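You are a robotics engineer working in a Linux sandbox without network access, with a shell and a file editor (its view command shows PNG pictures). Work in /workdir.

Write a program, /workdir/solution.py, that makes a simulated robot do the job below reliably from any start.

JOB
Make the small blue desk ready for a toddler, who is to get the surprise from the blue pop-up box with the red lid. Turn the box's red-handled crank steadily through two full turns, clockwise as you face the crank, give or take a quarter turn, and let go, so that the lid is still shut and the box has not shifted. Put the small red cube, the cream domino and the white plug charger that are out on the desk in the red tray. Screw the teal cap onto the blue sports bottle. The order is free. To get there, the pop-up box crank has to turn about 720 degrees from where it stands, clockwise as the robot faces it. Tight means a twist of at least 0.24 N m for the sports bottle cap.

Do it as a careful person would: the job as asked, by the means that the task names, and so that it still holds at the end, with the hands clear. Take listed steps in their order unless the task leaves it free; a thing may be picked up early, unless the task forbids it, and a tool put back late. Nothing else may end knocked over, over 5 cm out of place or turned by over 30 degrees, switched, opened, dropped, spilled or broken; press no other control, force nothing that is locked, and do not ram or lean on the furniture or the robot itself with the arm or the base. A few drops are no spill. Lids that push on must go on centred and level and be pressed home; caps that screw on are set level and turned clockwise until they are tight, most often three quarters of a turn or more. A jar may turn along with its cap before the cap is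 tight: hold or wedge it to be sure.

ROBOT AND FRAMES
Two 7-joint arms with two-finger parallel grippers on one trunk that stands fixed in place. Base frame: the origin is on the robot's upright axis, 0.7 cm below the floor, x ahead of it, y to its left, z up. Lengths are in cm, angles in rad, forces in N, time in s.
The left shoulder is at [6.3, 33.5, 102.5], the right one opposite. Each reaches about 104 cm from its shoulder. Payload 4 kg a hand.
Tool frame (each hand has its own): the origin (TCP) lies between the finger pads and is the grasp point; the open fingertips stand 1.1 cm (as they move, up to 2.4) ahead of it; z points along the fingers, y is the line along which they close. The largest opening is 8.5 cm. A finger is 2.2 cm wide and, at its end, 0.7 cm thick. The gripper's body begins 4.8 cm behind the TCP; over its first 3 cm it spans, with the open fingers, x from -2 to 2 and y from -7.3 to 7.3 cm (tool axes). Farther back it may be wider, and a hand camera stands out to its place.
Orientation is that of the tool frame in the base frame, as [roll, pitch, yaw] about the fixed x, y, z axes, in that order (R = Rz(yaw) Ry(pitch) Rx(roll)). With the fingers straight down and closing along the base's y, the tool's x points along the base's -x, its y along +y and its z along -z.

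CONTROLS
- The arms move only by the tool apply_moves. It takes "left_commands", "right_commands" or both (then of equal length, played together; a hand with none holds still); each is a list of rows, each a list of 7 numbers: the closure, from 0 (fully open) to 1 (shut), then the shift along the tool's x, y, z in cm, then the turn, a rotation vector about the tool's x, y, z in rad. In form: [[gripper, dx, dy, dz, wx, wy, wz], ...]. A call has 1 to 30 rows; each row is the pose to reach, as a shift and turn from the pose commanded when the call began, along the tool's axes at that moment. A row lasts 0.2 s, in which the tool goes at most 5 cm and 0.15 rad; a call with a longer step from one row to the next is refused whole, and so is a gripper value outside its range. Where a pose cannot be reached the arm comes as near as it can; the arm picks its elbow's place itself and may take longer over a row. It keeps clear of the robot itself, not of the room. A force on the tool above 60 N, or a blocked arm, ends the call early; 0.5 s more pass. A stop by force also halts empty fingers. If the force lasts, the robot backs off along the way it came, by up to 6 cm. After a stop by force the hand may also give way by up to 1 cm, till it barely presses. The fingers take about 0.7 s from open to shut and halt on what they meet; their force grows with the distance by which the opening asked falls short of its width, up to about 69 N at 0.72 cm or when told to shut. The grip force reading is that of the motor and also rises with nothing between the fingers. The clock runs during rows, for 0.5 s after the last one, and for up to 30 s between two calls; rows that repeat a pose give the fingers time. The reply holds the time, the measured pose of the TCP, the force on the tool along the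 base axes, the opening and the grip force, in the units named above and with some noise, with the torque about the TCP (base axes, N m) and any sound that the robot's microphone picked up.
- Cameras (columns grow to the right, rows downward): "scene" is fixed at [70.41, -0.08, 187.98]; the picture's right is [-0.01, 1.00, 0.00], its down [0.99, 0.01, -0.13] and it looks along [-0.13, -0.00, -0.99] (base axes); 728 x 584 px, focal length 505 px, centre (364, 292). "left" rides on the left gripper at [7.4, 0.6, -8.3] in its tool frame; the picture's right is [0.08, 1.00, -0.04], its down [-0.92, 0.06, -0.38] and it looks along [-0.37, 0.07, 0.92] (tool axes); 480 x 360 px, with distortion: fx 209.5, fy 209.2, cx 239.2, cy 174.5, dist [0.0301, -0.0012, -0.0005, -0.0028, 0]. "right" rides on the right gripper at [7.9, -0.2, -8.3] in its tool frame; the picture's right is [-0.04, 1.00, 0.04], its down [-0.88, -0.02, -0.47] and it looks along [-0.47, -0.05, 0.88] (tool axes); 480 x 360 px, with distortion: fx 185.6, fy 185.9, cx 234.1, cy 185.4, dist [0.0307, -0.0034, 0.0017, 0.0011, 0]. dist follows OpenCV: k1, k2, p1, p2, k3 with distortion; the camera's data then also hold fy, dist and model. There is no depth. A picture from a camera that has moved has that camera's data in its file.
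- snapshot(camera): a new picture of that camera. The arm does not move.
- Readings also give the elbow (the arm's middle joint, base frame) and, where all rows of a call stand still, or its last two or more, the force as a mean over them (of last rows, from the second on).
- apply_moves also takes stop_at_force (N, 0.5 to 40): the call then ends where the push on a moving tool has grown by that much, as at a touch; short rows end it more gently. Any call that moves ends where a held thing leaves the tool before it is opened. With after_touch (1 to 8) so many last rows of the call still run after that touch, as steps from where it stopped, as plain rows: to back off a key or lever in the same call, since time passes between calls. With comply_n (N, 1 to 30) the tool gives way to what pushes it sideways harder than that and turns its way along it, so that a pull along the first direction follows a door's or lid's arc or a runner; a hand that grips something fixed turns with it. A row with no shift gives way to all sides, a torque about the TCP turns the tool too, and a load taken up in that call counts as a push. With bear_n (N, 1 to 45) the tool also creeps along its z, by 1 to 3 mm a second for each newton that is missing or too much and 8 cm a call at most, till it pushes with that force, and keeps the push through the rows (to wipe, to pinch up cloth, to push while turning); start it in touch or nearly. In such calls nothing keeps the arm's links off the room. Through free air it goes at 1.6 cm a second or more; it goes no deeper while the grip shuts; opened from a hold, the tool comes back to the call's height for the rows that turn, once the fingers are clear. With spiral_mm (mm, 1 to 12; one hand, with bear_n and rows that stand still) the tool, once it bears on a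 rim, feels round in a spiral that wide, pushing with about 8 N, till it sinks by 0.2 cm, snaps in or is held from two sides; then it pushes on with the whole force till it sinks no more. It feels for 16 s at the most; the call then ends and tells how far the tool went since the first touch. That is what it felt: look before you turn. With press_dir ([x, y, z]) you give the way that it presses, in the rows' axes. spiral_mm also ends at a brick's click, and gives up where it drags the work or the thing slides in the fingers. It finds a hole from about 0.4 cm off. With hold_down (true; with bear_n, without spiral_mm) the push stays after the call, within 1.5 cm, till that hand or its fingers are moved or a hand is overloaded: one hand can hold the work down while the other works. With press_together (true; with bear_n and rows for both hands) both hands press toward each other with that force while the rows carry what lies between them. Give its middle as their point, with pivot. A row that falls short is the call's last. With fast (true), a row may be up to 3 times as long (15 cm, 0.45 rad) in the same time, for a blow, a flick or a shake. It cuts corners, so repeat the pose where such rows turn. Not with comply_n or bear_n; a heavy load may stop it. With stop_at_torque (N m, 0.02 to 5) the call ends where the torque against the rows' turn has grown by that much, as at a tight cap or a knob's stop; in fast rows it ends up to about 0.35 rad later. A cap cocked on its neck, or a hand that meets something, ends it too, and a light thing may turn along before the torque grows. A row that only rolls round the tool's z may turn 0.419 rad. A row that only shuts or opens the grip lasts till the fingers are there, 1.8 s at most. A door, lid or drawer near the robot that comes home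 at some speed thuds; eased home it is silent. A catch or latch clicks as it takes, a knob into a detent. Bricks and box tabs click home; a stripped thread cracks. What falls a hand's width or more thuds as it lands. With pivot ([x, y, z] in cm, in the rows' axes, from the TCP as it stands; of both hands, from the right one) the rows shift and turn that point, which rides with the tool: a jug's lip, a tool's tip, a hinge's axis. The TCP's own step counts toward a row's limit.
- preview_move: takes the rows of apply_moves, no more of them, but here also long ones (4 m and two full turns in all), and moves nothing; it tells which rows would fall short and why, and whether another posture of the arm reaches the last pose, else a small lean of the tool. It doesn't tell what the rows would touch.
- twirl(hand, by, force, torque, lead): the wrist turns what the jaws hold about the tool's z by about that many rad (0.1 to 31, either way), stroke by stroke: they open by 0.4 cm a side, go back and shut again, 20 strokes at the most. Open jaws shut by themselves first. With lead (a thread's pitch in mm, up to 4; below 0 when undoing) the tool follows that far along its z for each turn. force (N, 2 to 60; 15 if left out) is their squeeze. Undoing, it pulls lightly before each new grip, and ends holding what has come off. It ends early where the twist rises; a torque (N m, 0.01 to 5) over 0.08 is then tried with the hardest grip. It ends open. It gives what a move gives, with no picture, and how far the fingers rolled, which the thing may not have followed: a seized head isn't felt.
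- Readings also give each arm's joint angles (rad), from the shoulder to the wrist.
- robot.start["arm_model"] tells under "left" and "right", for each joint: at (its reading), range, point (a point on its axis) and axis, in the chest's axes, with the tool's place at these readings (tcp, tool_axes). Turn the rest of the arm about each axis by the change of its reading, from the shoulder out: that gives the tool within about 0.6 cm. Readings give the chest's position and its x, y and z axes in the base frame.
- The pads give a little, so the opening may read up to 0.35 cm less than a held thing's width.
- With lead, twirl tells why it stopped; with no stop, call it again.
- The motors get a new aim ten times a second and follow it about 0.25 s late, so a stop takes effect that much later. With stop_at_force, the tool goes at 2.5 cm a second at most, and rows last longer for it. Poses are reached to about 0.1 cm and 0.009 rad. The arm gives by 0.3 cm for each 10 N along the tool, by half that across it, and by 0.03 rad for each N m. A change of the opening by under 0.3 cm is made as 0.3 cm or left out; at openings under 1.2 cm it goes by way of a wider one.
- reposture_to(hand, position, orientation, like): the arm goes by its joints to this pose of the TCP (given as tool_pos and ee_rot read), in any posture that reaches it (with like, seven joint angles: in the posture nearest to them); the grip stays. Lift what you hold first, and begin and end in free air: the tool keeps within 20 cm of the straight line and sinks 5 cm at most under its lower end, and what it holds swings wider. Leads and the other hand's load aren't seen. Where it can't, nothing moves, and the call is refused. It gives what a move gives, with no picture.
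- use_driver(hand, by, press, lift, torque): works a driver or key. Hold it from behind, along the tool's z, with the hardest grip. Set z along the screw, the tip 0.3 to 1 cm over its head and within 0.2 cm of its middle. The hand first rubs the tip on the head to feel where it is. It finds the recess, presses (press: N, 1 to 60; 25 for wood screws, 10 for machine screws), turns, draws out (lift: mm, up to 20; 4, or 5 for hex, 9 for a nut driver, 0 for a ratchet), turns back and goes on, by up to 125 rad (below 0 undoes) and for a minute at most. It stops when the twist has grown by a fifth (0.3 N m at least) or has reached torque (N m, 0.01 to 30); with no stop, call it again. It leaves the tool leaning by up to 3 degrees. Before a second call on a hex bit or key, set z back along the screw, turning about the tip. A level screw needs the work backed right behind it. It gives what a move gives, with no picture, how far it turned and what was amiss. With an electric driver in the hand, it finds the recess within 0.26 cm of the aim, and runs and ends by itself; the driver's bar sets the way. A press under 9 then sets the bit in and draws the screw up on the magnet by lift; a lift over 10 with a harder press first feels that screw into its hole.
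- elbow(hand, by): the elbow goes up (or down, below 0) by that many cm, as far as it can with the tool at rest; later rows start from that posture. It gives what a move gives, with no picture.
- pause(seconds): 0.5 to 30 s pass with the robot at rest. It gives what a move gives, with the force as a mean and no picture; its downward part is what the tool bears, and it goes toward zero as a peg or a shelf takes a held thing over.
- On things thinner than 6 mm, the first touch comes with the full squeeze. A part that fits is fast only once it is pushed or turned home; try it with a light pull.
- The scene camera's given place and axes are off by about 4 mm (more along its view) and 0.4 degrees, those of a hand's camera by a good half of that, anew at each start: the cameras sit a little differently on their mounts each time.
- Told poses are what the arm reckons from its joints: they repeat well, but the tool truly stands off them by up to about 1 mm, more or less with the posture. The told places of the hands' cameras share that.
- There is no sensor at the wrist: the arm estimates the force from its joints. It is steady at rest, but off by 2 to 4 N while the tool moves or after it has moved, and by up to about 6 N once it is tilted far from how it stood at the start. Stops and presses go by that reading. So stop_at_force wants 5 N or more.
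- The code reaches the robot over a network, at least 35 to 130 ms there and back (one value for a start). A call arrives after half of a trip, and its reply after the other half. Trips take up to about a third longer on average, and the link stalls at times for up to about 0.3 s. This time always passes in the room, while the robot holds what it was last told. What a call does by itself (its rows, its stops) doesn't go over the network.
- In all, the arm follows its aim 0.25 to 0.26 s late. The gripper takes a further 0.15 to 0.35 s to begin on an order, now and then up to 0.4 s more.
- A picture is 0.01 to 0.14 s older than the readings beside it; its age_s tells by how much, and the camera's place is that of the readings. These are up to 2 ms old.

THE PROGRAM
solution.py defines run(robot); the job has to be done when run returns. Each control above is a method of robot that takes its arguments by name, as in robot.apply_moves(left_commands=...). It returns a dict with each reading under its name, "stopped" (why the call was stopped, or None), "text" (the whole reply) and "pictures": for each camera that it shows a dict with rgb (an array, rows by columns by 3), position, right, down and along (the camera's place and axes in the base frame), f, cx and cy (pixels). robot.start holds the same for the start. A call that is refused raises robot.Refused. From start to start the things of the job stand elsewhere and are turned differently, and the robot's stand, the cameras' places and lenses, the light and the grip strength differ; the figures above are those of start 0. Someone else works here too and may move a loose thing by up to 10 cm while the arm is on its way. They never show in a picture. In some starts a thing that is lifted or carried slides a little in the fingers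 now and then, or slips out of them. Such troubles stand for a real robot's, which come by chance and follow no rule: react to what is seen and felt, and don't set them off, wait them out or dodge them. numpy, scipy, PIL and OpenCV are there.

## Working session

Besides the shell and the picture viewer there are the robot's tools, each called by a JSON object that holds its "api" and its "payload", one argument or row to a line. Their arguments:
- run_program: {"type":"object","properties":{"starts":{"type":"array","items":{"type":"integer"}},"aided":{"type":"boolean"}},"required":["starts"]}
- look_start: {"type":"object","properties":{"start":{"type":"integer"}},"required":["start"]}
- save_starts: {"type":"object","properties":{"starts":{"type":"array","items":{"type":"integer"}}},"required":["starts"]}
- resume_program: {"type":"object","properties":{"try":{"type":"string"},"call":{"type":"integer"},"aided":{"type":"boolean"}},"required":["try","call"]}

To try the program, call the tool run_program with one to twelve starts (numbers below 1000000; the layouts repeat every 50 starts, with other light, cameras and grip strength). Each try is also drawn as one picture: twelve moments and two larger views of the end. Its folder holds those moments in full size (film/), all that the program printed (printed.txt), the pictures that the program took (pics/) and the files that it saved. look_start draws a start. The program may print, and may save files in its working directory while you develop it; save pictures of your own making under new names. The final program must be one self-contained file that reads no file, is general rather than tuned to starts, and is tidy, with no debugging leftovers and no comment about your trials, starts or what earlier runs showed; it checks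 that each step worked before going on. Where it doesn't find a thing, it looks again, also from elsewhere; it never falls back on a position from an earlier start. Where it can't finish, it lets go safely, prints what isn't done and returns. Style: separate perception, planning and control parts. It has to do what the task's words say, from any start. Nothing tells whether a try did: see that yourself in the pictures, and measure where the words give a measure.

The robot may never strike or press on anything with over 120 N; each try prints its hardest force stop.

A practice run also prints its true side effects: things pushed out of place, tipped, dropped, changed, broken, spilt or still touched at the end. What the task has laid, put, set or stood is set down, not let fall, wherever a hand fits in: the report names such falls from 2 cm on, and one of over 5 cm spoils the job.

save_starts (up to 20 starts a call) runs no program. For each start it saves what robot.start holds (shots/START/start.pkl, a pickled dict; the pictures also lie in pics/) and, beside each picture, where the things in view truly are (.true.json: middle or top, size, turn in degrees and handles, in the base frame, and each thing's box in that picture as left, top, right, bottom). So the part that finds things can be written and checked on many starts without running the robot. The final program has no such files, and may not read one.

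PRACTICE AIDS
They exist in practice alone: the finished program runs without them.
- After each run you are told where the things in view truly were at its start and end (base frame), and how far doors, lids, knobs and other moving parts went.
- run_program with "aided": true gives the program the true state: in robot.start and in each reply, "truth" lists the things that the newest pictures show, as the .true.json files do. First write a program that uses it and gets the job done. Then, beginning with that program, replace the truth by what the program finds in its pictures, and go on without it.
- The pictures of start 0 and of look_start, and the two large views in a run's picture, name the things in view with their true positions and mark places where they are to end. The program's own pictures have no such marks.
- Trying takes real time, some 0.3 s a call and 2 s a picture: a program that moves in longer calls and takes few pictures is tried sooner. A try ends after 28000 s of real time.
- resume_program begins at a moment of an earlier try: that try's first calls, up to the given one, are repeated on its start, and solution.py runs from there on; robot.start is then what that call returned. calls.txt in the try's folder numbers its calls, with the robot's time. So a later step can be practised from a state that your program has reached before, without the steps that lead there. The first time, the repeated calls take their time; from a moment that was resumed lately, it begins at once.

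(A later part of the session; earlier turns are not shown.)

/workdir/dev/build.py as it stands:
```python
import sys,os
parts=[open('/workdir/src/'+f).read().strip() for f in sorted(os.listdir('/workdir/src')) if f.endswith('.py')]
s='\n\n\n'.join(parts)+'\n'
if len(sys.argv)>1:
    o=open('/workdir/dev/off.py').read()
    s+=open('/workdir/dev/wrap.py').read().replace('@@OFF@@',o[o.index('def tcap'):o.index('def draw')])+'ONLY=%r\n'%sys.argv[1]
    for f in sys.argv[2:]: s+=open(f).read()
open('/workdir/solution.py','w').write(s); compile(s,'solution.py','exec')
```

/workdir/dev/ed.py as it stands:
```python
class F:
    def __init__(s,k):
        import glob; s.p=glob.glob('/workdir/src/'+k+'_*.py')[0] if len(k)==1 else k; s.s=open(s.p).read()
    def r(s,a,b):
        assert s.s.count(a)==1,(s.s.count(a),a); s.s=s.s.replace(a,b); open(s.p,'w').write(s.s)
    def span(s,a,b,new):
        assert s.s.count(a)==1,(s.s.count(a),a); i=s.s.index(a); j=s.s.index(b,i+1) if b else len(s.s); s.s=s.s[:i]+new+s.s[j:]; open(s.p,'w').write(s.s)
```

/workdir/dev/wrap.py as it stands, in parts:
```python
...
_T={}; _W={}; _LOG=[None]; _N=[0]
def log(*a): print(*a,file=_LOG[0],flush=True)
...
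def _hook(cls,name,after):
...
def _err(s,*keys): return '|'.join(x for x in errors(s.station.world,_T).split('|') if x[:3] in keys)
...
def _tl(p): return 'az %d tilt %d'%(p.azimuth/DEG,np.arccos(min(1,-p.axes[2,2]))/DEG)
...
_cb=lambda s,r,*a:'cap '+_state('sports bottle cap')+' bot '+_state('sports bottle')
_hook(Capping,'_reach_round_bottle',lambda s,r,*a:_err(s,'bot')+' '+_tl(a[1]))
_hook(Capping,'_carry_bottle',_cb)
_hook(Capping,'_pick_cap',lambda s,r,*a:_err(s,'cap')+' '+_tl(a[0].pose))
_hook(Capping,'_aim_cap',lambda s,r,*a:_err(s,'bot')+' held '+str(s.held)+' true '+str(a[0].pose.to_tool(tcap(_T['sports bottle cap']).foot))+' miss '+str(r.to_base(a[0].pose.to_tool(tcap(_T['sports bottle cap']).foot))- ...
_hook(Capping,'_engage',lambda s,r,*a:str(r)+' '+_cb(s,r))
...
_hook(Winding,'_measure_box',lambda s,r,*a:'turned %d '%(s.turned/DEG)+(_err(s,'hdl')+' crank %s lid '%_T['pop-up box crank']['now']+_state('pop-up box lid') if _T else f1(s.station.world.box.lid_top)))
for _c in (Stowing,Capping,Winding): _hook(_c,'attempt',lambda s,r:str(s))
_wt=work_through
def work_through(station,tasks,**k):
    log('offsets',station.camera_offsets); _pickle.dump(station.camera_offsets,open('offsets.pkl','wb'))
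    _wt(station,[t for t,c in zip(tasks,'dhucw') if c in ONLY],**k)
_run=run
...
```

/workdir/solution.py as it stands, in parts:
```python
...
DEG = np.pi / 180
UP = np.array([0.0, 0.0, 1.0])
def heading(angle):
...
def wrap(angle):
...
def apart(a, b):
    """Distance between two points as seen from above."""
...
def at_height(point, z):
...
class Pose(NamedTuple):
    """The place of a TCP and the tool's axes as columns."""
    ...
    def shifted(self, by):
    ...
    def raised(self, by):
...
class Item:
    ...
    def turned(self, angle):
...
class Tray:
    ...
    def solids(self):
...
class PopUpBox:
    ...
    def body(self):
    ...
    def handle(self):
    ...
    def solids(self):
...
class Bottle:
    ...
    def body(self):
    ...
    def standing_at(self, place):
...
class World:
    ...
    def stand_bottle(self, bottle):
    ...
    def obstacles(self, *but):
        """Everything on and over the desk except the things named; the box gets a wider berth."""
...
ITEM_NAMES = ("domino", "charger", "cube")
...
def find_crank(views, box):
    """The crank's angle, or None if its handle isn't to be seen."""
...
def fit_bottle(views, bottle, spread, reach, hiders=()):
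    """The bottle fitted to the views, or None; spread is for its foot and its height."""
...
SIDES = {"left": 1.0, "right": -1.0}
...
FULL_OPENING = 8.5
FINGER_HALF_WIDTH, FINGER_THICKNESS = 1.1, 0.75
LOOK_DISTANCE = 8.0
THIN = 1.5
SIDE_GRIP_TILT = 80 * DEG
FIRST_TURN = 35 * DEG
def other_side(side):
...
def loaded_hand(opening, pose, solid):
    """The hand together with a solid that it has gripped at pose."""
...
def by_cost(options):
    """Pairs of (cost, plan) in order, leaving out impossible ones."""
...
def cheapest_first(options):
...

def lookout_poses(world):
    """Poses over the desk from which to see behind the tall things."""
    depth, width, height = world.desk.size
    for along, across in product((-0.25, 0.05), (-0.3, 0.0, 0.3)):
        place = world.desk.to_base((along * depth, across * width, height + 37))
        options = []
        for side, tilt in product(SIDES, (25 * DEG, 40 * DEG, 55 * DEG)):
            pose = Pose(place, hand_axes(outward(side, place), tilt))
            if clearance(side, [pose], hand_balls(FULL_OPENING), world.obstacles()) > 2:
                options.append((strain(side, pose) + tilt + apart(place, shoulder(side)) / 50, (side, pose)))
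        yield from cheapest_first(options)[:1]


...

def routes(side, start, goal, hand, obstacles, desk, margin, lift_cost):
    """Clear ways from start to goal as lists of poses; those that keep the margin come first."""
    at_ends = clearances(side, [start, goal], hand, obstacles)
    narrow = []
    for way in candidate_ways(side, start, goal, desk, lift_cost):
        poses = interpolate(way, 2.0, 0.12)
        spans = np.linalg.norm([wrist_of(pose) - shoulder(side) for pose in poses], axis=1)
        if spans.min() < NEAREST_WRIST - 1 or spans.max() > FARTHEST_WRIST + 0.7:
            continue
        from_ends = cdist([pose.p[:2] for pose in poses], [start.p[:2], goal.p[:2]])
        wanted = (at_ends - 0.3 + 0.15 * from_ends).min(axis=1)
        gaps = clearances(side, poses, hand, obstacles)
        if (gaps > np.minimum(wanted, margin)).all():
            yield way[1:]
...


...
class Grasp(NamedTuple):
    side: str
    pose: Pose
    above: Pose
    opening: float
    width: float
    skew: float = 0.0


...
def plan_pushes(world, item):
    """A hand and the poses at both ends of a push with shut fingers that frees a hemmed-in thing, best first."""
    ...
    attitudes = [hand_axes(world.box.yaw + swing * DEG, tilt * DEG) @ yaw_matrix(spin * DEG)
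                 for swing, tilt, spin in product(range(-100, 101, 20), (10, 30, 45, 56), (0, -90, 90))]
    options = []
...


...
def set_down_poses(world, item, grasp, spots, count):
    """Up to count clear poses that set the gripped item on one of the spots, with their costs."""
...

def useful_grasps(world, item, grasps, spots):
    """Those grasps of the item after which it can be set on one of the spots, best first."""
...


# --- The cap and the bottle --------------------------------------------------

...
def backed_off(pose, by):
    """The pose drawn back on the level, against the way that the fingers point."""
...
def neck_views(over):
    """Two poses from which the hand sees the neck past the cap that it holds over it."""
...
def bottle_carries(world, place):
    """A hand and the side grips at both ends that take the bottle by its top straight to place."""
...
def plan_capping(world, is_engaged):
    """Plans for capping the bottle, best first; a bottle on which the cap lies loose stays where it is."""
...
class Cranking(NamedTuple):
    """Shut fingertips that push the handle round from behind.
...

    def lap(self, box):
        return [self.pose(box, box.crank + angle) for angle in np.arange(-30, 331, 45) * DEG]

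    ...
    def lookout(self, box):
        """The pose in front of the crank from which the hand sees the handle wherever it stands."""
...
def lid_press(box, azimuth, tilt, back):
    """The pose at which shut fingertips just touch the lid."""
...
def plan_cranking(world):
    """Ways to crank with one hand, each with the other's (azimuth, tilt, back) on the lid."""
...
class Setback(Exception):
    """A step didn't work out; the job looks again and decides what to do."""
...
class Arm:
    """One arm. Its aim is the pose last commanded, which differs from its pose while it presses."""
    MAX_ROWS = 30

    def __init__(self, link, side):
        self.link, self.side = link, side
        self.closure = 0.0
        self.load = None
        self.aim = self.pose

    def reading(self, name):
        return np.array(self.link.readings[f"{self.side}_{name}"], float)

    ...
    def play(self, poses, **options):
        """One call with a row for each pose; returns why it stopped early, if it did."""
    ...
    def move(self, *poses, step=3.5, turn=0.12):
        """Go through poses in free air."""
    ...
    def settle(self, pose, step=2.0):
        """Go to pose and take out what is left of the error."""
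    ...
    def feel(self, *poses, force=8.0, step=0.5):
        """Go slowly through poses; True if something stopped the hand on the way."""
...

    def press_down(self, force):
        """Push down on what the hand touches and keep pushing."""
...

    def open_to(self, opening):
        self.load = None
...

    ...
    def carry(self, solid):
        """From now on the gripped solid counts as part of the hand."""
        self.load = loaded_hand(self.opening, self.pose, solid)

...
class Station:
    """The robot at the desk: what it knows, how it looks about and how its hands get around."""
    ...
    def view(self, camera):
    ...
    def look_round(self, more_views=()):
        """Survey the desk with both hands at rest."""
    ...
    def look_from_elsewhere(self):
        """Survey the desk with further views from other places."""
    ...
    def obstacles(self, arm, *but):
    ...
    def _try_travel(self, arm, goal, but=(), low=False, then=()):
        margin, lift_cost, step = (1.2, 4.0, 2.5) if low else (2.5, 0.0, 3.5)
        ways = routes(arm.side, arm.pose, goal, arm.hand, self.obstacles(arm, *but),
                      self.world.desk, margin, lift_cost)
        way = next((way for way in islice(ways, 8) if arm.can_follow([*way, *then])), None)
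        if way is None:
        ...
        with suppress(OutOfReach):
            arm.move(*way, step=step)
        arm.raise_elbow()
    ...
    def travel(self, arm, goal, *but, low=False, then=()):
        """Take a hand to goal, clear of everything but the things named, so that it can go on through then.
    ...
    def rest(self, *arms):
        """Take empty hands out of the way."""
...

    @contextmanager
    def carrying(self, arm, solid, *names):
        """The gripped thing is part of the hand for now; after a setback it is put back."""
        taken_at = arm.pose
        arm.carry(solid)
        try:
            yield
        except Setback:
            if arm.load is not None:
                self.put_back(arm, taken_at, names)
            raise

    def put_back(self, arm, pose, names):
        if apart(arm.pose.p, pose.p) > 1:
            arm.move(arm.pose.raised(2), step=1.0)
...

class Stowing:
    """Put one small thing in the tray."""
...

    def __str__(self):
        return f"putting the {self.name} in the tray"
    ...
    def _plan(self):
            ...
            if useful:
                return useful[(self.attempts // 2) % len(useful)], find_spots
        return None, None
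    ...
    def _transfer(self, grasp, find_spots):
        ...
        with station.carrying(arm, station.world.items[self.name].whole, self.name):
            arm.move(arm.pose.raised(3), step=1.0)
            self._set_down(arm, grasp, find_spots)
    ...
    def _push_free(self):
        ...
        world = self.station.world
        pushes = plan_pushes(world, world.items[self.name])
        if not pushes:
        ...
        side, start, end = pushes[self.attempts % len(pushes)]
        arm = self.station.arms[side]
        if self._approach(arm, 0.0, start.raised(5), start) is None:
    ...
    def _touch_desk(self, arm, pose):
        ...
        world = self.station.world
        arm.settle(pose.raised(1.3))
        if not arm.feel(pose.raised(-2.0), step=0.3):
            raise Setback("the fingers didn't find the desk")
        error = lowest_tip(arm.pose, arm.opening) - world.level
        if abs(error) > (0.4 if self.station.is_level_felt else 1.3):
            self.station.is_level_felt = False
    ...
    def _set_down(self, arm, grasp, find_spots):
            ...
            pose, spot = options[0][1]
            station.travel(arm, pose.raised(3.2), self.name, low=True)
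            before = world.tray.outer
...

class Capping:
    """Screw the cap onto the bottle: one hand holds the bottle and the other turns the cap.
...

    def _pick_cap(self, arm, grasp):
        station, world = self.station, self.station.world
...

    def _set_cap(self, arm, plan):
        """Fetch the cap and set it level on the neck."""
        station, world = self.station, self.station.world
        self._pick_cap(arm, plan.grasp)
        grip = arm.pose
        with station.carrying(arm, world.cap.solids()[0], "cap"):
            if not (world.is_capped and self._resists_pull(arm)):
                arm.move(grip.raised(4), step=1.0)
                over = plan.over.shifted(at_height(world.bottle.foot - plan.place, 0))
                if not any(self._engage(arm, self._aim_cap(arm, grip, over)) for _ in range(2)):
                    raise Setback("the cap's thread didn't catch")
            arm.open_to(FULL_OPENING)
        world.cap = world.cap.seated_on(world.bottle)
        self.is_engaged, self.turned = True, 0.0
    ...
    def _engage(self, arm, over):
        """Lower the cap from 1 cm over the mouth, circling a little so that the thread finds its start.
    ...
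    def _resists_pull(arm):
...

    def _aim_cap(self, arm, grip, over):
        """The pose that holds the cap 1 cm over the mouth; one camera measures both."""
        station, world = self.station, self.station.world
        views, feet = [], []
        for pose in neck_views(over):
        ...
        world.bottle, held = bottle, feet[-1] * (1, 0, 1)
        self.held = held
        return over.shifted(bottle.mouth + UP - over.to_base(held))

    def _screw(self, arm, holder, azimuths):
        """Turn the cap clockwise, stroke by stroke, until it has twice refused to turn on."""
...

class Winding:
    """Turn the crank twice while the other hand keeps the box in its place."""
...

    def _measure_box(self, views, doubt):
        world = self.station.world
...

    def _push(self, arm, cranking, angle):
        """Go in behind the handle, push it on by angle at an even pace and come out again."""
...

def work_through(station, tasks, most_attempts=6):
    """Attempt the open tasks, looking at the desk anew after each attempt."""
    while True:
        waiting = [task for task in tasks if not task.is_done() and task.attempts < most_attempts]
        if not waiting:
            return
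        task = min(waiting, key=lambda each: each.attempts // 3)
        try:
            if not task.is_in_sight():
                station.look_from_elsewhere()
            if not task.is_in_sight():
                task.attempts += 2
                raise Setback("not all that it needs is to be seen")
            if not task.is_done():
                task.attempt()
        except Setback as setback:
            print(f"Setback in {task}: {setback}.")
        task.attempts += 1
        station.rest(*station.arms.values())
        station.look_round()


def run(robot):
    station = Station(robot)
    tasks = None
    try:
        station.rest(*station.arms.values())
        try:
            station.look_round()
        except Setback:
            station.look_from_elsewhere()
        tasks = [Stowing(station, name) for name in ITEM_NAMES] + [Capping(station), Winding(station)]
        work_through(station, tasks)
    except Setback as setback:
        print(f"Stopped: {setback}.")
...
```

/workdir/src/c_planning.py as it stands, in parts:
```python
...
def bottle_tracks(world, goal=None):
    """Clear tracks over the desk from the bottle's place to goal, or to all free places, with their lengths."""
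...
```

```bash
cd /workdir && cat > /tmp/e.py <<'EOF'
exec(open('/workdir/dev/ed.py').read())
c=F('c')
c.span('def useful_grasps','# --- The cap and the bottle','''def carry_height(world, item, grasp, goal):
    """How high over the desk the gripped item has to go on its way to goal; infinite if there is no way."""
    hand = loaded_hand(grasp.width, grasp.pose, item.whole)
    ways = routes(grasp.side, grasp.pose.raised(CARRY_HEIGHT), goal.raised(CARRY_HEIGHT), hand,
                  world.obstacles(item.name) + [world.desk], world.desk, is_low=True)
    return next((max(pose.p[2] for pose in way) - grasp.pose.p[2] for way in ways), np.inf)


def useful_grasps(world, item, grasps, spots):
    """Those grasps of the item after which it can be carried to one of the spots, best first."""
    options = []
    for cost, grasp in grasps[:60]:
        if len(options) < 8:
            options += [(cost + more, (grasp, pose))
                        for more, (pose, _) in set_down_poses(world, item.turned(grasp.skew), grasp, spots, 1)]
    carried = ((cost + 0.1 * carry_height(world, item.turned(grasp.skew), grasp, pose), grasp)
               for cost, (grasp, pose) in by_cost(options))
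    return cheapest_first(islice((each for each in carried if np.isfinite(each[0])), 3))


''')
c.span('def routes(','    at_ends','''def routes(side, start, goal, hand, obstacles, desk, is_low):
    """Clear ways from start to goal as lists of poses; roomy ones come first, and low ones if asked."""
    margin, lift_cost = (1.2, 4.0) if is_low else (2.5, 0.0)
''')
c.r('LOOK_DISTANCE = 8.0\n','LOOK_DISTANCE = 8.0\nCARRY_HEIGHT = 3.2\n')
c.r('(10, 30, 45, 56), (0, -90, 90)','(10, 30, 45, 56, 66), (0, -90, 90)')

d=F('d')
d.span('    def press_down','    def open_to','''    @contextmanager
    def pressing_down(self, force):
        """Push down on what the hand touches for as long as the block lasts."""
        down = (self.aim.axes.T @ -UP).tolist()
        self.play([self.aim] * 8, bear_n=force, press_dir=down, hold_down=True)
        try:
            yield
        finally:
            self.play([self.aim.raised(force / self.STIFFNESS)] * 2)
            self.aim = self.pose

''')
d.r('    MAX_ROWS = 30\n','    MAX_ROWS = 30\n    STIFFNESS = 9.0\n')

e=F('e')
e.span('        margin, lift_cost, step = ','        way = next','''        ways = routes(arm.side, arm.pose, goal, arm.hand, self.obstacles(arm, *but), self.world.desk, low)
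''')
e.r('arm.move(*way, step=step)','arm.move(*way, step=2.5 if low else 3.5)')
e.span('class Stowing:','    def __str__','''class Task:
    """One part of the job; it is attempted until a look at the desk shows that it is done."""

    def __init__(self, station):
        self.station = station
        self.attempts = 0

    def is_in_sight(self):
        return True

    def choose(self, plans, lack):
        """The best plan, and the next one after every second attempt."""
        if not plans:
            raise Setback(lack)
        return plans[(self.attempts // 2) % len(plans)]


class Stowing(Task):
    """Put one small thing in the tray."""

    def __init__(self, station, name):
        super().__init__(station)
        self.name = name

''')
e.r('''                return useful[(self.attempts // 2) % len(useful)], find_spots''','''                return self.choose(useful), find_spots''')
e.r('def choose(self, plans, lack):','def choose(self, plans):'); e.r('raise Setback(lack)','raise Setback("there is no way for the hands to do it")')
e.span('        pushes = plan_pushes(world','        arm = self.station.arms[side]','''        side, start, end = self.choose(plan_pushes(world, world.items[self.name]))
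''')
e.r('arm.move(arm.pose.raised(3), step=1.0)','arm.move(arm.pose.raised(CARRY_HEIGHT), step=1.0)')
e.r('pose.raised(3.2), self.name','pose.raised(CARRY_HEIGHT), self.name')
e.r('''        arm.settle(pose.raised(1.3))
        if not arm.feel(pose.raised(-2.0), step=0.3):''','''        arm.settle(pose.raised(1.5))
        if not arm.feel(pose.raised(-2.6), step=0.3):''')
e.r('is_level_felt else 1.3','is_level_felt else 1.6')
e.span('class Capping:','    def _pick_cap','''def reach_round_bottle(station, arm, pose, *then):
    """Look at the bottle from the side and put the open fingers round it."""
    world = station.world
    arm.open_to(FULL_OPENING)
    station.travel(arm, backed_off(pose, 9), then=[pose, *then])
    doubt = 0.001 if world.is_capped else 0.5
    seen = fit_bottle([station.view(arm.side)], world.bottle, (0.5, 0.5, 0.001, doubt), 1.0,
                      [world.box.body] + (world.cap.solids() if world.is_capped else []))
    if seen is None:
        raise Setback("the bottle isn't where it was")
    pose = pose.shifted(seen.mouth - world.bottle.mouth)
    world.stand_bottle(seen)
    arm.settle(backed_off(pose, 6))
    arm.move(pose, step=0.7)


class BottleMoving(Task):
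    """Put the bottle back after it has been carried to where both hands reach it."""
    LIFT = 1.7

    def __init__(self, station):
        super().__init__(station)
        self.home = None

    def __str__(self):
        return "putting the bottle back"

    def is_done(self):
        if self.home is not None and self.is_in_sight() and apart(self.station.world.bottle.foot, self.home) < 2:
            self.home = None
        return self.home is None

    def is_in_sight(self):
        return self.station.world.bottle is not None

    def attempt(self):
        self.carry_to(self.home)

    def carry_to(self, place):
        """Take the bottle by its top and carry it just over the desk."""
        station, world = self.station, self.station.world
        side, poses = self.choose([carry for _, track in bottle_tracks(world, place)
                                   for carry in bottle_carries(world, track)])
        arm = station.arms[side]
        reach_round_bottle(station, arm, *poses)
        top, height = world.cap.wall if world.is_capped else world.bottle.neck, arm.pose.p[2]
        if self.home is None:
            self.home = world.bottle.foot
        try:
            if not arm.grip(top.size[0], 1.2):
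                raise Setback("the fingers didn't close on the bottle")
            arm.carry(top)
            arm.move(arm.pose.raised(self.LIFT), step=0.4)
            arm.move(*(Pose(at_height(pose.p, height + self.LIFT), pose.axes) for pose in poses[1:]), step=1.0)
        finally:
            if arm.load is not None:
                arm.feel(arm.pose.raised(height - arm.pose.p[2]), step=0.2)
            arm.open_to(FULL_OPENING)
            world.stand_bottle(world.bottle.standing_at(arm.pose.p))
            arm.move(backed_off(arm.pose, 8), step=1.0)
        station.rest(arm)


class Capping(Task):
    """Screw the cap onto the bottle: one hand holds the bottle and the other turns the cap."""
    TIGHT_TWIST = 1.0
    HOLDING_FORCE = 12.0
    MOST_TURN = 720 * DEG

    def __init__(self, station, mover):
        super().__init__(station)
        self.mover = mover
        self.turned = 0.0
        self.is_engaged = self.is_tight = False

    def __str__(self):
        return "screwing the cap onto the bottle"

    def is_done(self):
        return self.is_tight and self.station.world.is_capped

    def is_in_sight(self):
        return self.station.world.bottle is not None and self.station.world.cap is not None

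    def attempt(self):
        station, world = self.station, self.station.world
        if not world.is_capped:
            self.is_engaged = self.is_tight = False
        plan = self.choose(plan_capping(world, self.is_engaged))
        if apart(plan.place, world.bottle.foot) > 0.1:
            self.mover.carry_to(plan.place)
        arm, holder = station.arms[plan.side], station.arms[other_side(plan.side)]
        holds = [self._holding_bottle(holder, plan)]
        if not self.is_engaged:
            holds.insert(0 if plan.is_cap_first else 1, self._holding_cap(arm, plan))
        with ExitStack() as stack:
            for hold in holds:
                stack.enter_context(hold)
            if not self.is_engaged:
                self._set_cap(arm, plan)
            self._screw(arm, holder, plan.strokes)

    @contextmanager
    def _holding_bottle(self, holder, plan):
        station, world = self.station, self.station.world
        try:
            reach_round_bottle(station, holder, plan.hold.shifted(at_height(world.bottle.foot - plan.place, 0)))
            try:
                if not holder.grip(world.bottle.body.size[0], 0.7):
                    raise Setback("the fingers didn't close on the bottle")
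                with holder.pressing_down(self.HOLDING_FORCE):
                    yield
            finally:
                holder.open_to(FULL_OPENING)
                holder.move(backed_off(holder.aim, 9), step=1.0)
        finally:
            station.rest(holder)

    @contextmanager
    def _holding_cap(self, arm, plan):
        station = self.station
        self._pick_cap(arm, plan.grasp)
        with station.carrying(arm, station.world.cap.solids()[0], "cap"):
            if not station.world.is_capped:
                arm.move(arm.pose.raised(4), step=1.0)
                station.travel(arm, neck_views(plan.over)[0], "cap")
            yield

''')
e.span('    def _set_cap','        world.cap = world.cap.seated_on','''    def _set_cap(self, arm, plan):
        """Set the gripped cap level on the neck, unless it sits there with its thread caught already."""
        world = self.station.world
        if not (world.is_capped and self._resists_pull(arm)):
            if world.is_capped:
                arm.move(arm.taken_at.raised(4), step=1.0)
            over = plan.over.shifted(at_height(world.bottle.foot - plan.place, 0))
            if not any(self._engage(arm, self._aim_cap(arm, over)) for _ in range(2)):
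                raise Setback("the cap's thread didn't catch")
        arm.open_to(FULL_OPENING)
''')
e.r('''    def _aim_cap(self, arm, grip, over):
        """The pose that holds the cap 1 cm over the mouth; one camera measures both."""
        station, world = self.station, self.station.world
''','''    def _aim_cap(self, arm, over):
        """The pose that holds the cap 1 cm over the mouth; one camera measures both."""
        station, world, grip = self.station, self.station.world, arm.taken_at
''')
e.r("        self.held = held\n","")
e.span('        taken_at = arm.pose\n','        if apart(arm.pose.p, pose.p) > 1','''        arm.carry(solid)
        try:
            yield
        except Setback:
            if arm.load is not None:
                self._put_back(arm, arm.taken_at, names)
            raise

    def _put_back(self, arm, pose, names):
''')
d=F('d'); d.r('''        self.load = None
        self.aim = self.pose

    def reading''','''        self.load = self.taken_at = None
        self.aim = self.pose

    def reading''')
d.r('        self.load = loaded_hand(self.opening, self.pose, solid)','        self.load, self.taken_at = loaded_hand(self.opening, self.pose, solid), self.pose')

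e.span('class Winding:','    def _measure_box','''class Winding(Task):
    """Turn the crank twice while the other hand keeps the box in its place."""
    GOAL, TOLERANCE = 720 * DEG, 25 * DEG
    LID_FORCE = 18.0

    def __init__(self, station):
        super().__init__(station)
        self.first_angle = station.world.box.crank
        self.turned = self.pushed = 0.0

    def __str__(self):
        return f"turning the crank twice (it has turned {self.turned / DEG:.0f} degrees)"

    def is_done(self):
        self._count(self.station.world.box.crank)
        return abs(self.turned - self.GOAL) < 2 * self.TOLERANCE

    def _count(self, angle):
        """The crank stands at angle, somewhere on the way that it was last pushed."""
        middle = self.turned + self.pushed / 2
        self.turned, self.pushed = middle + wrap(angle - self.first_angle - middle), 0.0

    def attempt(self):
        station, world = self.station, self.station.world
        cranking, press = self.choose(plan_cranking(world))
        arm, holder = station.arms[cranking.side], station.arms[other_side(cranking.side)]
        for each in (arm, holder):
            each.open_to(0.0)
        station.travel(holder, lid_press(world.box, *press).raised(5))
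        station.travel(arm, cranking.lookout(world.box), then=cranking.lap(world.box))
        self._measure_box([station.view(side) for side in SIDES], 0.5)
        if not holder.feel(lid_press(world.box, *press).raised(-1.5), force=6.0):
            raise Setback("the hand didn't find the lid")
        with holder.pressing_down(self.LID_FORCE):
            for _ in range(6):
                if self.turned < self.GOAL - self.TOLERANCE:
                    self._turn(arm, cranking)
                    self._measure_box([station.view(arm.side)], 0.1)
        holder.move(holder.pose.raised(5), step=1.0)

''')
e.span('    def _push(self, arm, cranking','def work_through','''    def _turn(self, arm, cranking):
        """Go in behind the handle and push it on at an even pace, for as long as it is seen to follow."""
        station, box = self.station, self.station.world.box
        at, goal = box.crank - Cranking.RUN_UP, box.crank + self.GOAL - self.turned
        arm.settle(cranking.entry(box))
        if arm.feel(cranking.pose(box, at), force=6.0):
            raise Setback("the fingers met the crank on their way in")
        while at < goal:
            angles = cranking.run(at, goal)
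            self.pushed, at = angles[-1] - at, angles[-1]
            arm.move(*(cranking.pose(box, angle) for angle in angles))
            seen = find_crank([station.view(arm.side)], box)
            if seen is None or abs(wrap(seen - at)) > self.TOLERANCE:
                break
            box.crank = seen
            self._count(seen)
        pushed_box = replace(box, crank=at)
        arm.move(cranking.pose(box, at - Cranking.RUN_UP / 2), cranking.pose(box, at - Cranking.RUN_UP),
                 cranking.entry(pushed_box), step=1.0)
        arm.move(cranking.lookout(box))


''')
c=F('c')
c.r('''    side: str
    slant: float
    roll: float
''','''    side: str
    slant: float
    roll: float
    RUN_UP, PACE = 30 * DEG, 9 * DEG
''')
c.span('    def lap(self, box):','    def lookout','''    def run(self, start, goal):
        """The angles for the rows of one call; short of the goal it ends where the fingers don't hide the handle."""
        angles = start + self.PACE * np.arange(1, 31)
        if angles[-1] >= goal:
            return np.append(angles[angles < goal], goal)
        return angles[:np.flatnonzero(np.sin(angles - self.roll) < 0)[-1] + 1]

    def lap(self, box):
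        return [self.pose(box, box.crank - self.RUN_UP + angle) for angle in np.linspace(0, 2 * np.pi, 9)]

    def entry(self, box):
        """The pose in front of the crank from which the fingers go in behind the handle."""
        return self.pose(box, box.crank - self.RUN_UP).shifted(-4.5 * heading(box.yaw))

''')
e.span('def work_through',None,'''def work_through(station, tasks, most_attempts=6):
    """Attempt the open tasks, looking at the desk anew after each attempt."""
    while True:
        waiting = [task for task in tasks if not task.is_done() and task.attempts < most_attempts]
        if not waiting:
            return
        task = min(waiting, key=lambda each: each.attempts // 3)
        try:
            if not task.is_in_sight():
                station.look_from_elsewhere()
            if not task.is_in_sight():
                task.attempts += 2
                raise Setback("not all that it needs is to be seen")
            if not task.is_done():
                task.attempt()
        except Setback as setback:
            print(f"Setback in {task}: {setback}.")
        task.attempts += 1
        station.stand_back()


def run(robot):
    station = Station(robot)
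    tasks = None
    try:
        station.stand_back()
        mover = BottleMoving(station)
        tasks = [Stowing(station, name) for name in ITEM_NAMES] + [Capping(station, mover), mover, Winding(station)]
        work_through(station, tasks)
    except Setback as setback:
        print(f"Stopped: {setback}.")
    undone = ["the whole job"] if tasks is None else [str(task) for task in tasks if not task.is_done()]
    print(f"Not done: {'; '.join(undone)}." if undone else "The desk is ready.")
''')
e.r('''    @contextmanager
    def carrying''','''    def stand_back(self):
        """Let go of everything, take both hands out of the way and look at the desk."""
        for _, arm in product(range(3), self.arms.values()):
            with suppress(Setback):
                if arm.load is not None:
                    self._lower_load(arm)
                self.rest(arm)
        try:
            self.look_round()
        except Setback:
            self.look_from_elsewhere()

    @contextmanager
    def carrying''')
e.span('    def _put_back','class Task','''    def _put_back(self, arm, names):
        if apart(arm.pose.p, arm.taken_at.p) > 1:
            arm.move(arm.pose.raised(2), step=1.0)
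            self.travel(arm, arm.taken_at.raised(2), *names, low=True)
        self._lower_load(arm)

    @staticmethod
    def _lower_load(arm):
        """Set what the hand holds down on what is under it."""
        arm.feel(arm.pose.raised(arm.taken_at.p[2] - arm.pose.p[2]))
        arm.open_to(min(arm.opening + 1.5, FULL_OPENING))


''')
e.r('self._put_back(arm, arm.taken_at, names)','self._put_back(arm, names)')

w=F('dev/wrap.py')
w.r("_hook(Capping,'_reach_round_bottle',lambda s,r,*a:_err(s,'bot')+' '+_tl(a[1]))\n_hook(Capping,'_carry_bottle',_cb)","""_rrb=reach_round_bottle
def reach_round_bottle(station,arm,*a):
    _rrb(station,arm,*a); log('#',_N[0],'reach_round',_tl(a[0]),len(a),_err(Task(station),'bot') if _T else '')
_hook(BottleMoving,'carry_to',_cb)
_hook(Winding,'_count',lambda s,r,*a:'%d true %s'%(s.turned/DEG,_T.get('pop-up box crank',{}).get('now')) if _sys._getframe(2).f_code.co_name=='_turn' else None)""")
w.r("+' held '+str(s.held)","")
w.r("for _c in (Stowing,Capping,Winding)","for _c in (Stowing,Capping,BottleMoving,Winding)")
w.r("zip(tasks,'dhucw')","zip(tasks,'dhuccw')")
EOF
python3 /tmp/e.py && python3 dev/build.py dhucw && cat dev/ev.sh dev/sum.sh && python3 -m pyflakes solution.py 2>&1 | head
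```

```text
#!/bin/bash
/workdir/dev/sum.sh "$1" '^(!!|@|Trace)|^#.*_engage .*False|preview|SOUND|SHORT|REFUSED|left the|Error' | grep -vE "^@.*(frog|lid)" | awk '{if($1=="@"){s=$0; sub(/.*\[/,"",s); sub(/\].*/,"",s); split(s,v," "); if(v[1]^2+v[2]^2+v[3]^2<0.15 && $0!~/box/) next} print}' | cut -c1-150
#!/bin/bash
# usage: sum.sh run-glob [pattern]
for R in /workdir/runs/$1; do echo "== $R"; grep -E "${2:-^(#|!!|@|Trace)|preview|SOUND|SHORT|REFUSED|left the|Error}" $R/log.txt | cut -c1-200 | awk '(!/look_round/ || n++<1) && !(/^!!/ && !/attempt|look/) && !/_stroke.*False/ && !/^#.*attempt/ && (!/preview/ || $1>p+8 || !(p=$1)) {print; if(/preview/) p=$1}' | sed -E 's/ [0-9]+\.[0-9]s / /'; done
python3.13: No module named pyflakes
```

{"api": "run_program", "payload": {
  "starts": [10,11,12,17,18,19,56],
  "aided": true
}}

```text
start 10: the program ran to its end; ended at 551 s after 300 calls; force stops 0; side effects: none; picture: runs/022_start10/film.png
truly, at the start (base frame, cm): pop-up box crank middle [50.9, 0.3, 76.7], turned to 0.0 degrees (shut 0.0, open 360.0); cube block middle [64.2, 33.4, 69.0], turned -140.0 degrees; domino tray middle [55.5, 19.3, 68.7], turned 96.0 degrees; domino middle [70.1, 27.2, 68.0], turned -53.0 degrees; domino tray top [55.5, 19.3, 68.0], turned 96.0 degrees; plug charger middle [51.6, 36.6, 68.7], turned 82.0 degrees; sports bottle middle [90.6, -22.7, 78.8], turned 32.0 degrees; pop-up box lid middle [59.4, 0.7, 80.2], turned to 0.5 degrees (shut 0.0, open 115.0); sports bottle cap middle [57.1, -18.5, 70.0], turned -89.0 degrees; pop-up box middle [59.4, 0.6, 73.7], turned -179.0 degrees
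truly, at the end (base frame, cm): pop-up box crank middle [51.0, -0.1, 76.7], turned to 730.3 degrees (shut 0.0, open 360.0); cube block middle [55.4, 20.3, 69.3], turned 97.0 degrees; domino tray middle [55.5, 19.5, 68.7], turned 96.0 degrees; domino middle [54.9, 23.6, 68.4], turned 6.0 degrees; domino tray top [55.5, 19.5, 68.0], turned 96.0 degrees; plug charger middle [55.9, 16.2, 69.1], turned 7.0 degrees; sports bottle middle [90.7, -22.6, 78.8], turned 31.0 degrees
truly, parts that move: pop-up box crank turns from 0 (shut) to 360 (open) degrees: 0 at the start, 0 to 730.3 on the way, 730.3 at the end; pop-up box lid turns from 0 (shut) to 115 (open) degrees: 0.5 at the start, 0 to 0.5 on the way, 0 at the end; small desk drawer slides from 0 (shut) to 282 (open) mm: 0 at the start, 0 to 0 on the way, 0 at the end; pop-up box frog slides from 0 (shut) to 94 (open) mm: 1 at the start, 1 to 1 on the way, 1 at the end
The desk is ready.

start 11: the program ran to its end; ended at 532 s after 284 calls; force stops 0; side effects: none; picture: runs/022_start11/film.png
truly, at the start (base frame, cm): pop-up box crank middle [52.8, -22.4, 85.5], turned to 0.0 degrees (shut 0.0, open 360.0); cube block middle [78.7, -17.6, 76.9], turned 49.0 degrees; domino tray middle [62.8, -3.0, 76.7], turned 12.0 degrees; domino middle [73.1, 20.4, 75.8], turned 54.0 degrees; domino tray top [62.8, -3.0, 75.8], turned 12.0 degrees; plug charger middle [56.4, 12.5, 76.6], turned -94.0 degrees; sports bottle middle [69.1, -36.6, 88.7], turned 67.0 degrees; pop-up box lid middle [62.3, -22.4, 89.4], turned to 0.5 degrees (shut 0.0, open 115.0)
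truly, at the end (base frame, cm): pop-up box crank middle [52.9, -22.6, 85.5], turned to 726.1 degrees (shut 0.0, open 360.0); cube block middle [64.4, -2.5, 77.4], turned 13.0 degrees; domino tray middle [62.8, -3.0, 76.7], turned 12.0 degrees; domino middle [69.4, -1.5, 76.2], turned 103.0 degrees; domino tray top [62.8, -3.0, 75.8], turned 12.0 degrees; plug charger middle [58.0, -4.0, 77.0], turned -78.0 degrees; sports bottle middle [69.0, -36.4, 88.7], turned 67.0 degrees; sports bottle cap middle [69.2, -36.2, 102.9], turned 60.0 degrees; pop-up box lid middle [62.4, -22.4, 89.4], turned to 0.0 degrees (shut 0.0, open 115.0)
truly, parts that move: pop-up box crank turns from 0 (shut) to 360 (open) degrees: 0 at the start, 0 to 726.1 on the way, 726.1 at the end; pop-up box lid turns from 0 (shut) to 115 (open) degrees: 0.5 at the start, 0 to 0.5 on the way, 0 at the end; small desk drawer slides from 0 (shut) to 316 (open) mm: 0 at the start, 0 to 0 on the way, 0 at the end; pop-up box frog slides from 0 (shut) to 105 (open) mm: 1.1 at the start, 1.1 to 1.1 on the way, 1.1 at the end
Setback in putting the bottle back: the left hand was stopped in row 26 (left hand): the arm was blocked; the commanded pose is now the measured one.
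The desk is ready.

start 12: the program ran to its end; ended at 543 s after 291 calls; force stops 0; side effects: none; picture: runs/022_start12/film.png
truly, at the start (base frame, cm): pop-up box crank middle [49.8, 5.0, 75.7], turned to 0.0 degrees (shut 0.0, open 360.0); cube block middle [57.2, 17.3, 68.0], turned -54.0 degrees; domino tray middle [61.8, 27.3, 67.8], turned 168.0 degrees; domino middle [68.2, 37.6, 67.0], turned -9.0 degrees; domino tray top [61.8, 27.3, 67.0], turned 168.0 degrees; plug charger middle [60.9, 41.1, 67.7], turned 142.0 degrees; sports bottle middle [80.1, -15.5, 78.2], turned -167.0 degrees; pop-up box lid middle [58.3, 5.1, 79.1], turned to 0.5 degrees (shut 0.0, open 115.0); sports bottle cap middle [55.4, -14.0, 69.0], turned -90.0 degrees; pop-up box middle [58.3, 4.9, 72.7], turned 180.0 degrees
truly, at the end (base frame, cm): pop-up box crank middle [50.0, 4.7, 75.6], turned to 733.0 degrees (shut 0.0, open 360.0); cube block middle [62.0, 27.2, 68.4], turned -12.0 degrees; domino tray middle [61.8, 27.3, 67.8], turned 168.0 degrees; domino middle [57.6, 28.3, 67.3], turned 78.0 degrees; domino tray top [61.8, 27.3, 67.0], turned 168.0 degrees; plug charger middle [66.4, 26.3, 68.1], turned -102.0 degrees; sports bottle middle [80.1, -15.8, 78.2], turned -170.0 degrees
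truly, parts that move: pop-up box crank turns from 0 (shut) to 360 (open) degrees: 0 at the start, 0 to 733 on the way, 733 at the end; pop-up box lid turns from 0 (shut) to 115 (open) degrees: 0.5 at the start, 0 to 0.5 on the way, 0.1 at the end; small desk drawer slides from 0 (shut) to 281 (open) mm: 0 at the start, 0 to 0 on the way, 0 at the end; pop-up box frog slides from 0 (shut) to 94 (open) mm: 1.1 at the start, 1 to 1.1 on the way, 1.1 at the end
Setback in screwing the cap onto the bottle: there is no clear way for the right hand.
The desk is ready.

start 17: the program ran to its end; ended at 532 s after 292 calls; force stops 0; side effects: none; picture: runs/022_start17/film.png
truly, at the start (base frame, cm): pop-up box crank middle [56.1, -8.6, 76.7], turned to 0.0 degrees (shut 0.0, open 360.0); cube block middle [66.4, 5.9, 68.9], turned 141.0 degrees; domino tray middle [65.2, 15.7, 68.7], turned -167.0 degrees; domino middle [71.8, 28.0, 67.9], turned 164.0 degrees; domino tray top [65.2, 15.7, 67.9], turned -167.0 degrees; plug charger middle [63.1, 27.9, 68.6], turned -12.0 degrees; sports bottle middle [92.5, -14.0, 79.4], turned -122.0 degrees; pop-up box lid middle [64.6, -7.6, 80.2], turned to 0.5 degrees (shut 0.0, open 115.0)
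truly, at the end (base frame, cm): pop-up box crank middle [56.2, -8.4, 76.7], turned to 718.7 degrees (shut 0.0, open 360.0); cube block middle [65.4, 15.7, 69.3], turned -167.0 degrees; domino tray middle [65.4, 15.7, 68.7], turned -167.0 degrees; domino middle [60.9, 14.7, 68.3], turned 103.0 degrees; domino tray top [65.4, 15.7, 67.9], turned -167.0 degrees; plug charger middle [69.8, 16.7, 69.0], turned -77.0 degrees; sports bottle middle [93.3, -15.4, 79.4], turned -137.0 degrees
truly, parts that move: pop-up box crank turns from 0 (shut) to 360 (open) degrees: 0 at the start, 0 to 718.7 on the way, 718.7 at the end; pop-up box lid turns from 0 (shut) to 115 (open) degrees: 0.5 at the start, 0 to 0.5 on the way, 0 at the end; small desk drawer slides from 0 (shut) to 285 (open) mm: 0 at the start, 0 to 0 on the way, 0 at the end; pop-up box frog slides from 0 (shut) to 95 (open) mm: 1 at the start, 1 to 1 on the way, 1 at the end
The desk is ready.

start 18: the program ran to its end; ended at 596 s after 301 calls; force stops 0; side effects: none; picture: runs/022_start18/film.png
truly, at the start (base frame, cm): pop-up box crank middle [43.4, -32.3, 86.0], turned to 0.0 degrees (shut 0.0, open 360.0); cube block middle [70.7, -23.5, 77.3], turned -132.0 degrees; domino tray middle [48.4, -9.3, 77.1], turned 125.0 degrees; domino middle [66.1, -8.4, 76.2], turned 134.0 degrees; domino tray top [48.4, -9.3, 76.2], turned 125.0 degrees; plug charger middle [54.9, 9.2, 77.0], turned 45.0 degrees; sports bottle middle [71.2, -40.9, 88.8], turned 167.0 degrees; pop-up box lid middle [53.0, -33.2, 90.0], turned to 0.5 degrees (shut 0.0, open 115.0)
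truly, at the end (base frame, cm): pop-up box crank middle [43.5, -31.8, 86.0], turned to 725.7 degrees (shut 0.0, open 360.0); cube block middle [49.4, -10.6, 77.7], turned 125.0 degrees; domino tray middle [48.4, -9.3, 77.1], turned 126.0 degrees; domino middle [51.9, -13.9, 76.6], turned -144.0 degrees; domino tray top [48.4, -9.3, 76.2], turned 126.0 degrees; plug charger middle [46.6, -6.4, 77.4], turned 35.0 degrees; sports bottle middle [71.3, -40.9, 88.8], turned 167.0 degrees; pop-up box lid middle [53.1, -33.1, 89.9], turned to 0.0 degrees (shut 0.0, open 115.0); sports bottle cap middle [71.3, -40.6, 102.6], turned 81.0 degrees; pop-up box middle [53.0, -33.3, 82.7], turned 169.0 degrees
truly, parts that move: pop-up box crank turns from 0 (shut) to 360 (open) degrees: 0 at the start, 0 to 725.7 on the way, 725.7 at the end; pop-up box lid turns from 0 (shut) to 115 (open) degrees: 0.5 at the start, 0 to 0.5 on the way, 0 at the end; small desk drawer slides from 0 (shut) to 320 (open) mm: 0 at the start, 0 to 0 on the way, 0 at the end; pop-up box frog slides from 0 (shut) to 107 (open) mm: 1.1 at the start, 1.1 to 1.1 on the way, 1.1 at the end
Setback in putting the domino in the tray: the domino isn't where it was.
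The desk is ready.

start 19: the program ran to its end; ended at 625 s after 344 calls; force stops 0; side effects: none; picture: runs/022_start19/film.png
truly, at the start (base frame, cm): pop-up box crank middle [54.5, 15.3, 74.9], turned to 0.0 degrees (shut 0.0, open 360.0); cube block middle [81.5, 13.2, 67.2], turned 27.0 degrees; domino tray middle [61.7, 38.2, 67.0], turned 170.0 degrees; domino middle [56.8, 53.1, 66.3], turned -134.0 degrees; domino tray top [61.7, 38.2, 66.3], turned 170.0 degrees; plug charger middle [60.9, 28.7, 67.0], turned -72.0 degrees; sports bottle middle [86.9, -1.3, 77.6], turned -8.0 degrees; pop-up box lid middle [62.8, 16.2, 78.3], turned to 0.5 degrees (shut 0.0, open 115.0); pop-up box middle [62.8, 16.0, 71.9], turned -175.0 degrees
truly, at the end (base frame, cm): pop-up box crank middle [54.6, 15.2, 74.9], turned to 719.9 degrees (shut 0.0, open 360.0); cube block middle [61.0, 38.3, 67.6], turned 81.0 degrees; domino tray middle [61.7, 38.2, 67.0], turned 170.0 degrees; domino middle [57.6, 39.3, 66.6], turned -99.0 degrees; domino tray top [61.7, 38.2, 66.3], turned 170.0 degrees; plug charger middle [65.2, 37.7, 67.3], turned -100.0 degrees; sports bottle middle [87.0, -1.3, 77.6], turned -7.0 degrees
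truly, parts that move: pop-up box crank turns from 0 (shut) to 360 (open) degrees: 0 at the start, 0 to 719.9 on the way, 719.9 at the end; pop-up box lid turns from 0 (shut) to 115 (open) degrees: 0.5 at the start, 0 to 0.5 on the way, 0 at the end; small desk drawer slides from 0 (shut) to 277 (open) mm: 0 at the start, 0 to 0 on the way, 0 at the end; pop-up box frog slides from 0 (shut) to 92 (open) mm: 1 at the start, 0.9 to 1 on the way, 1 at the end
Setback in putting the charger in the tray: the charger isn't where it was.
The desk is ready.

start 56: the program ran to its end; ended at 755 s after 416 calls; force stops 0; side effects: none; picture: runs/022_start56/film.png
truly, at the start (base frame, cm): pop-up box crank middle [55.7, 12.4, 76.0], turned to 0.0 degrees (shut 0.0, open 360.0); cube block middle [77.8, 19.9, 68.3], turned 28.0 degrees; domino tray middle [63.3, 37.7, 68.1], turned 136.0 degrees; domino middle [66.8, 47.1, 67.3], turned -9.0 degrees; domino tray top [63.3, 37.7, 67.3], turned 136.0 degrees; plug charger middle [53.9, 47.2, 68.0], turned 55.0 degrees; sports bottle middle [84.7, -10.4, 78.7], turned 171.0 degrees; pop-up box lid middle [64.1, 13.3, 79.4], turned to 0.5 degrees (shut 0.0, open 115.0); sports bottle cap middle [62.9, -5.9, 69.4], turned -85.0 degrees
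truly, at the end (base frame, cm): pop-up box crank middle [55.9, 12.4, 76.0], turned to 718.1 degrees (shut 0.0, open 360.0); cube block middle [62.5, 38.0, 68.6], turned -44.0 degrees; domino tray middle [63.3, 37.7, 68.1], turned 136.0 degrees; domino middle [60.6, 40.6, 67.7], turned 45.0 degrees; domino tray top [63.3, 37.7, 67.3], turned 136.0 degrees; plug charger middle [65.8, 35.2, 68.4], turned 46.0 degrees; sports bottle middle [84.9, -10.3, 78.7], turned 168.0 degrees
truly, parts that move: pop-up box crank turns from 0 (shut) to 360 (open) degrees: 0 at the start, 0 to 718.1 on the way, 718.1 at the end; pop-up box lid turns from 0 (shut) to 115 (open) degrees: 0.5 at the start, 0 to 0.5 on the way, 0.1 at the end; small desk drawer slides from 0 (shut) to 280 (open) mm: 0 at the start, 0 to 0 on the way, 0 at the end; pop-up box frog slides from 0 (shut) to 93 (open) mm: 1 at the start, 1 to 1 on the way, 1 at the end
Setback in putting the charger in the tray: the charger isn't where it was.
Setback in putting the charger in the tray: the charger isn't where it was.
Setback in putting the cube in the tray: not all that it needs is to be seen.
Setback in putting the cube in the tray: not all that it needs is to be seen.
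Not done: putting the cube in the tray.
```

```bash
cd /workdir && dev/ev.sh '022_*'; grep -hE "_count|_measure_box" runs/022_start1[07]/log.txt | cut -c1-140
```

```text
== /workdir/runs/022_start10
== /workdir/runs/022_start11
!! 241 attempt the left hand was stopped in row 26 (left hand): the arm was blocked; the commanded pose is now the measured one
== /workdir/runs/022_start12
!! 134 attempt there is no clear way for the right hand
@ 242 sports bottle cap moved [-0.4 -0.1  0. ] tilt 0
@ 268 pop-up box moved [0.1 0.2 0. ] tilt 0
== /workdir/runs/022_start17
@ 247 sports bottle moved [ 0.3 -0.5 -0.3] tilt 1
@ 247 sports bottle cap moved [ 1.1 -0.9 -0.3] tilt 1
@ 248 sports bottle moved [-0.4 -0.2 -0.1] tilt 0
@ 248 sports bottle cap moved [-0.3 -0.5  0. ] tilt 0
== /workdir/runs/022_start18
@ 11 domino moved [ 0.2 -7.7  0. ] tilt 0
@ 12 domino moved [ 0.  -0.7  0. ] tilt 0
!! 12 attempt the domino isn't where it was
@ 281 pop-up box moved [0.3 0.2 0. ] tilt 0
@ 288 pop-up box moved [-0.3 -0.1  0. ] tilt 0
== /workdir/runs/022_start19
@ 42 plug charger moved [-6.6 -2.1  0. ] tilt 0
!! 43 attempt the charger isn't where it was
@ 288 pop-up box moved [ 0.2 -0.1  0. ] tilt 0
== /workdir/runs/022_start56
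!! 37 attempt the charger isn't where it was
!! 49 attempt the charger isn't where it was
@ 350 pop-up box moved [ 0.2 -0.1  0. ] tilt 0
# 272 _measure_box 0.1s turned 1 hdl 0.1 0.0 -0.0 -0.3 crank 0.0 lid [59.4, 0.7, 80.1] now 0.0
# 278 _count 0.0s 239 true 243.9
# 280 _count 0.0s 383 true 383.2
# 282 _count 0.0s 643 true 646.6
# 284 _count 0.0s 731 true 730.3
# 287 _measure_box 0.1s turned 733 hdl 0.1 -0.0 -0.0 -0.3 crank 730.3 lid [59.5, 0.8, 80.1] now -0.0
# 264 _measure_box 0.1s turned 1 hdl 0.1 -0.2 -0.0 -0.1 crank 0.0 lid [64.6, -7.6, 80.1] now 0.0
# 270 _count 0.0s 257 true 240.9
# 272 _count 0.0s 341 true 339.6
# 274 _count 0.0s 617 true 598.1
# 279 _measure_box 0.1s turned 719 hdl 0.0 -0.1 0.0 -0.2 crank 718.7 lid [64.7, -7.5, 80.1] now -0.0
```

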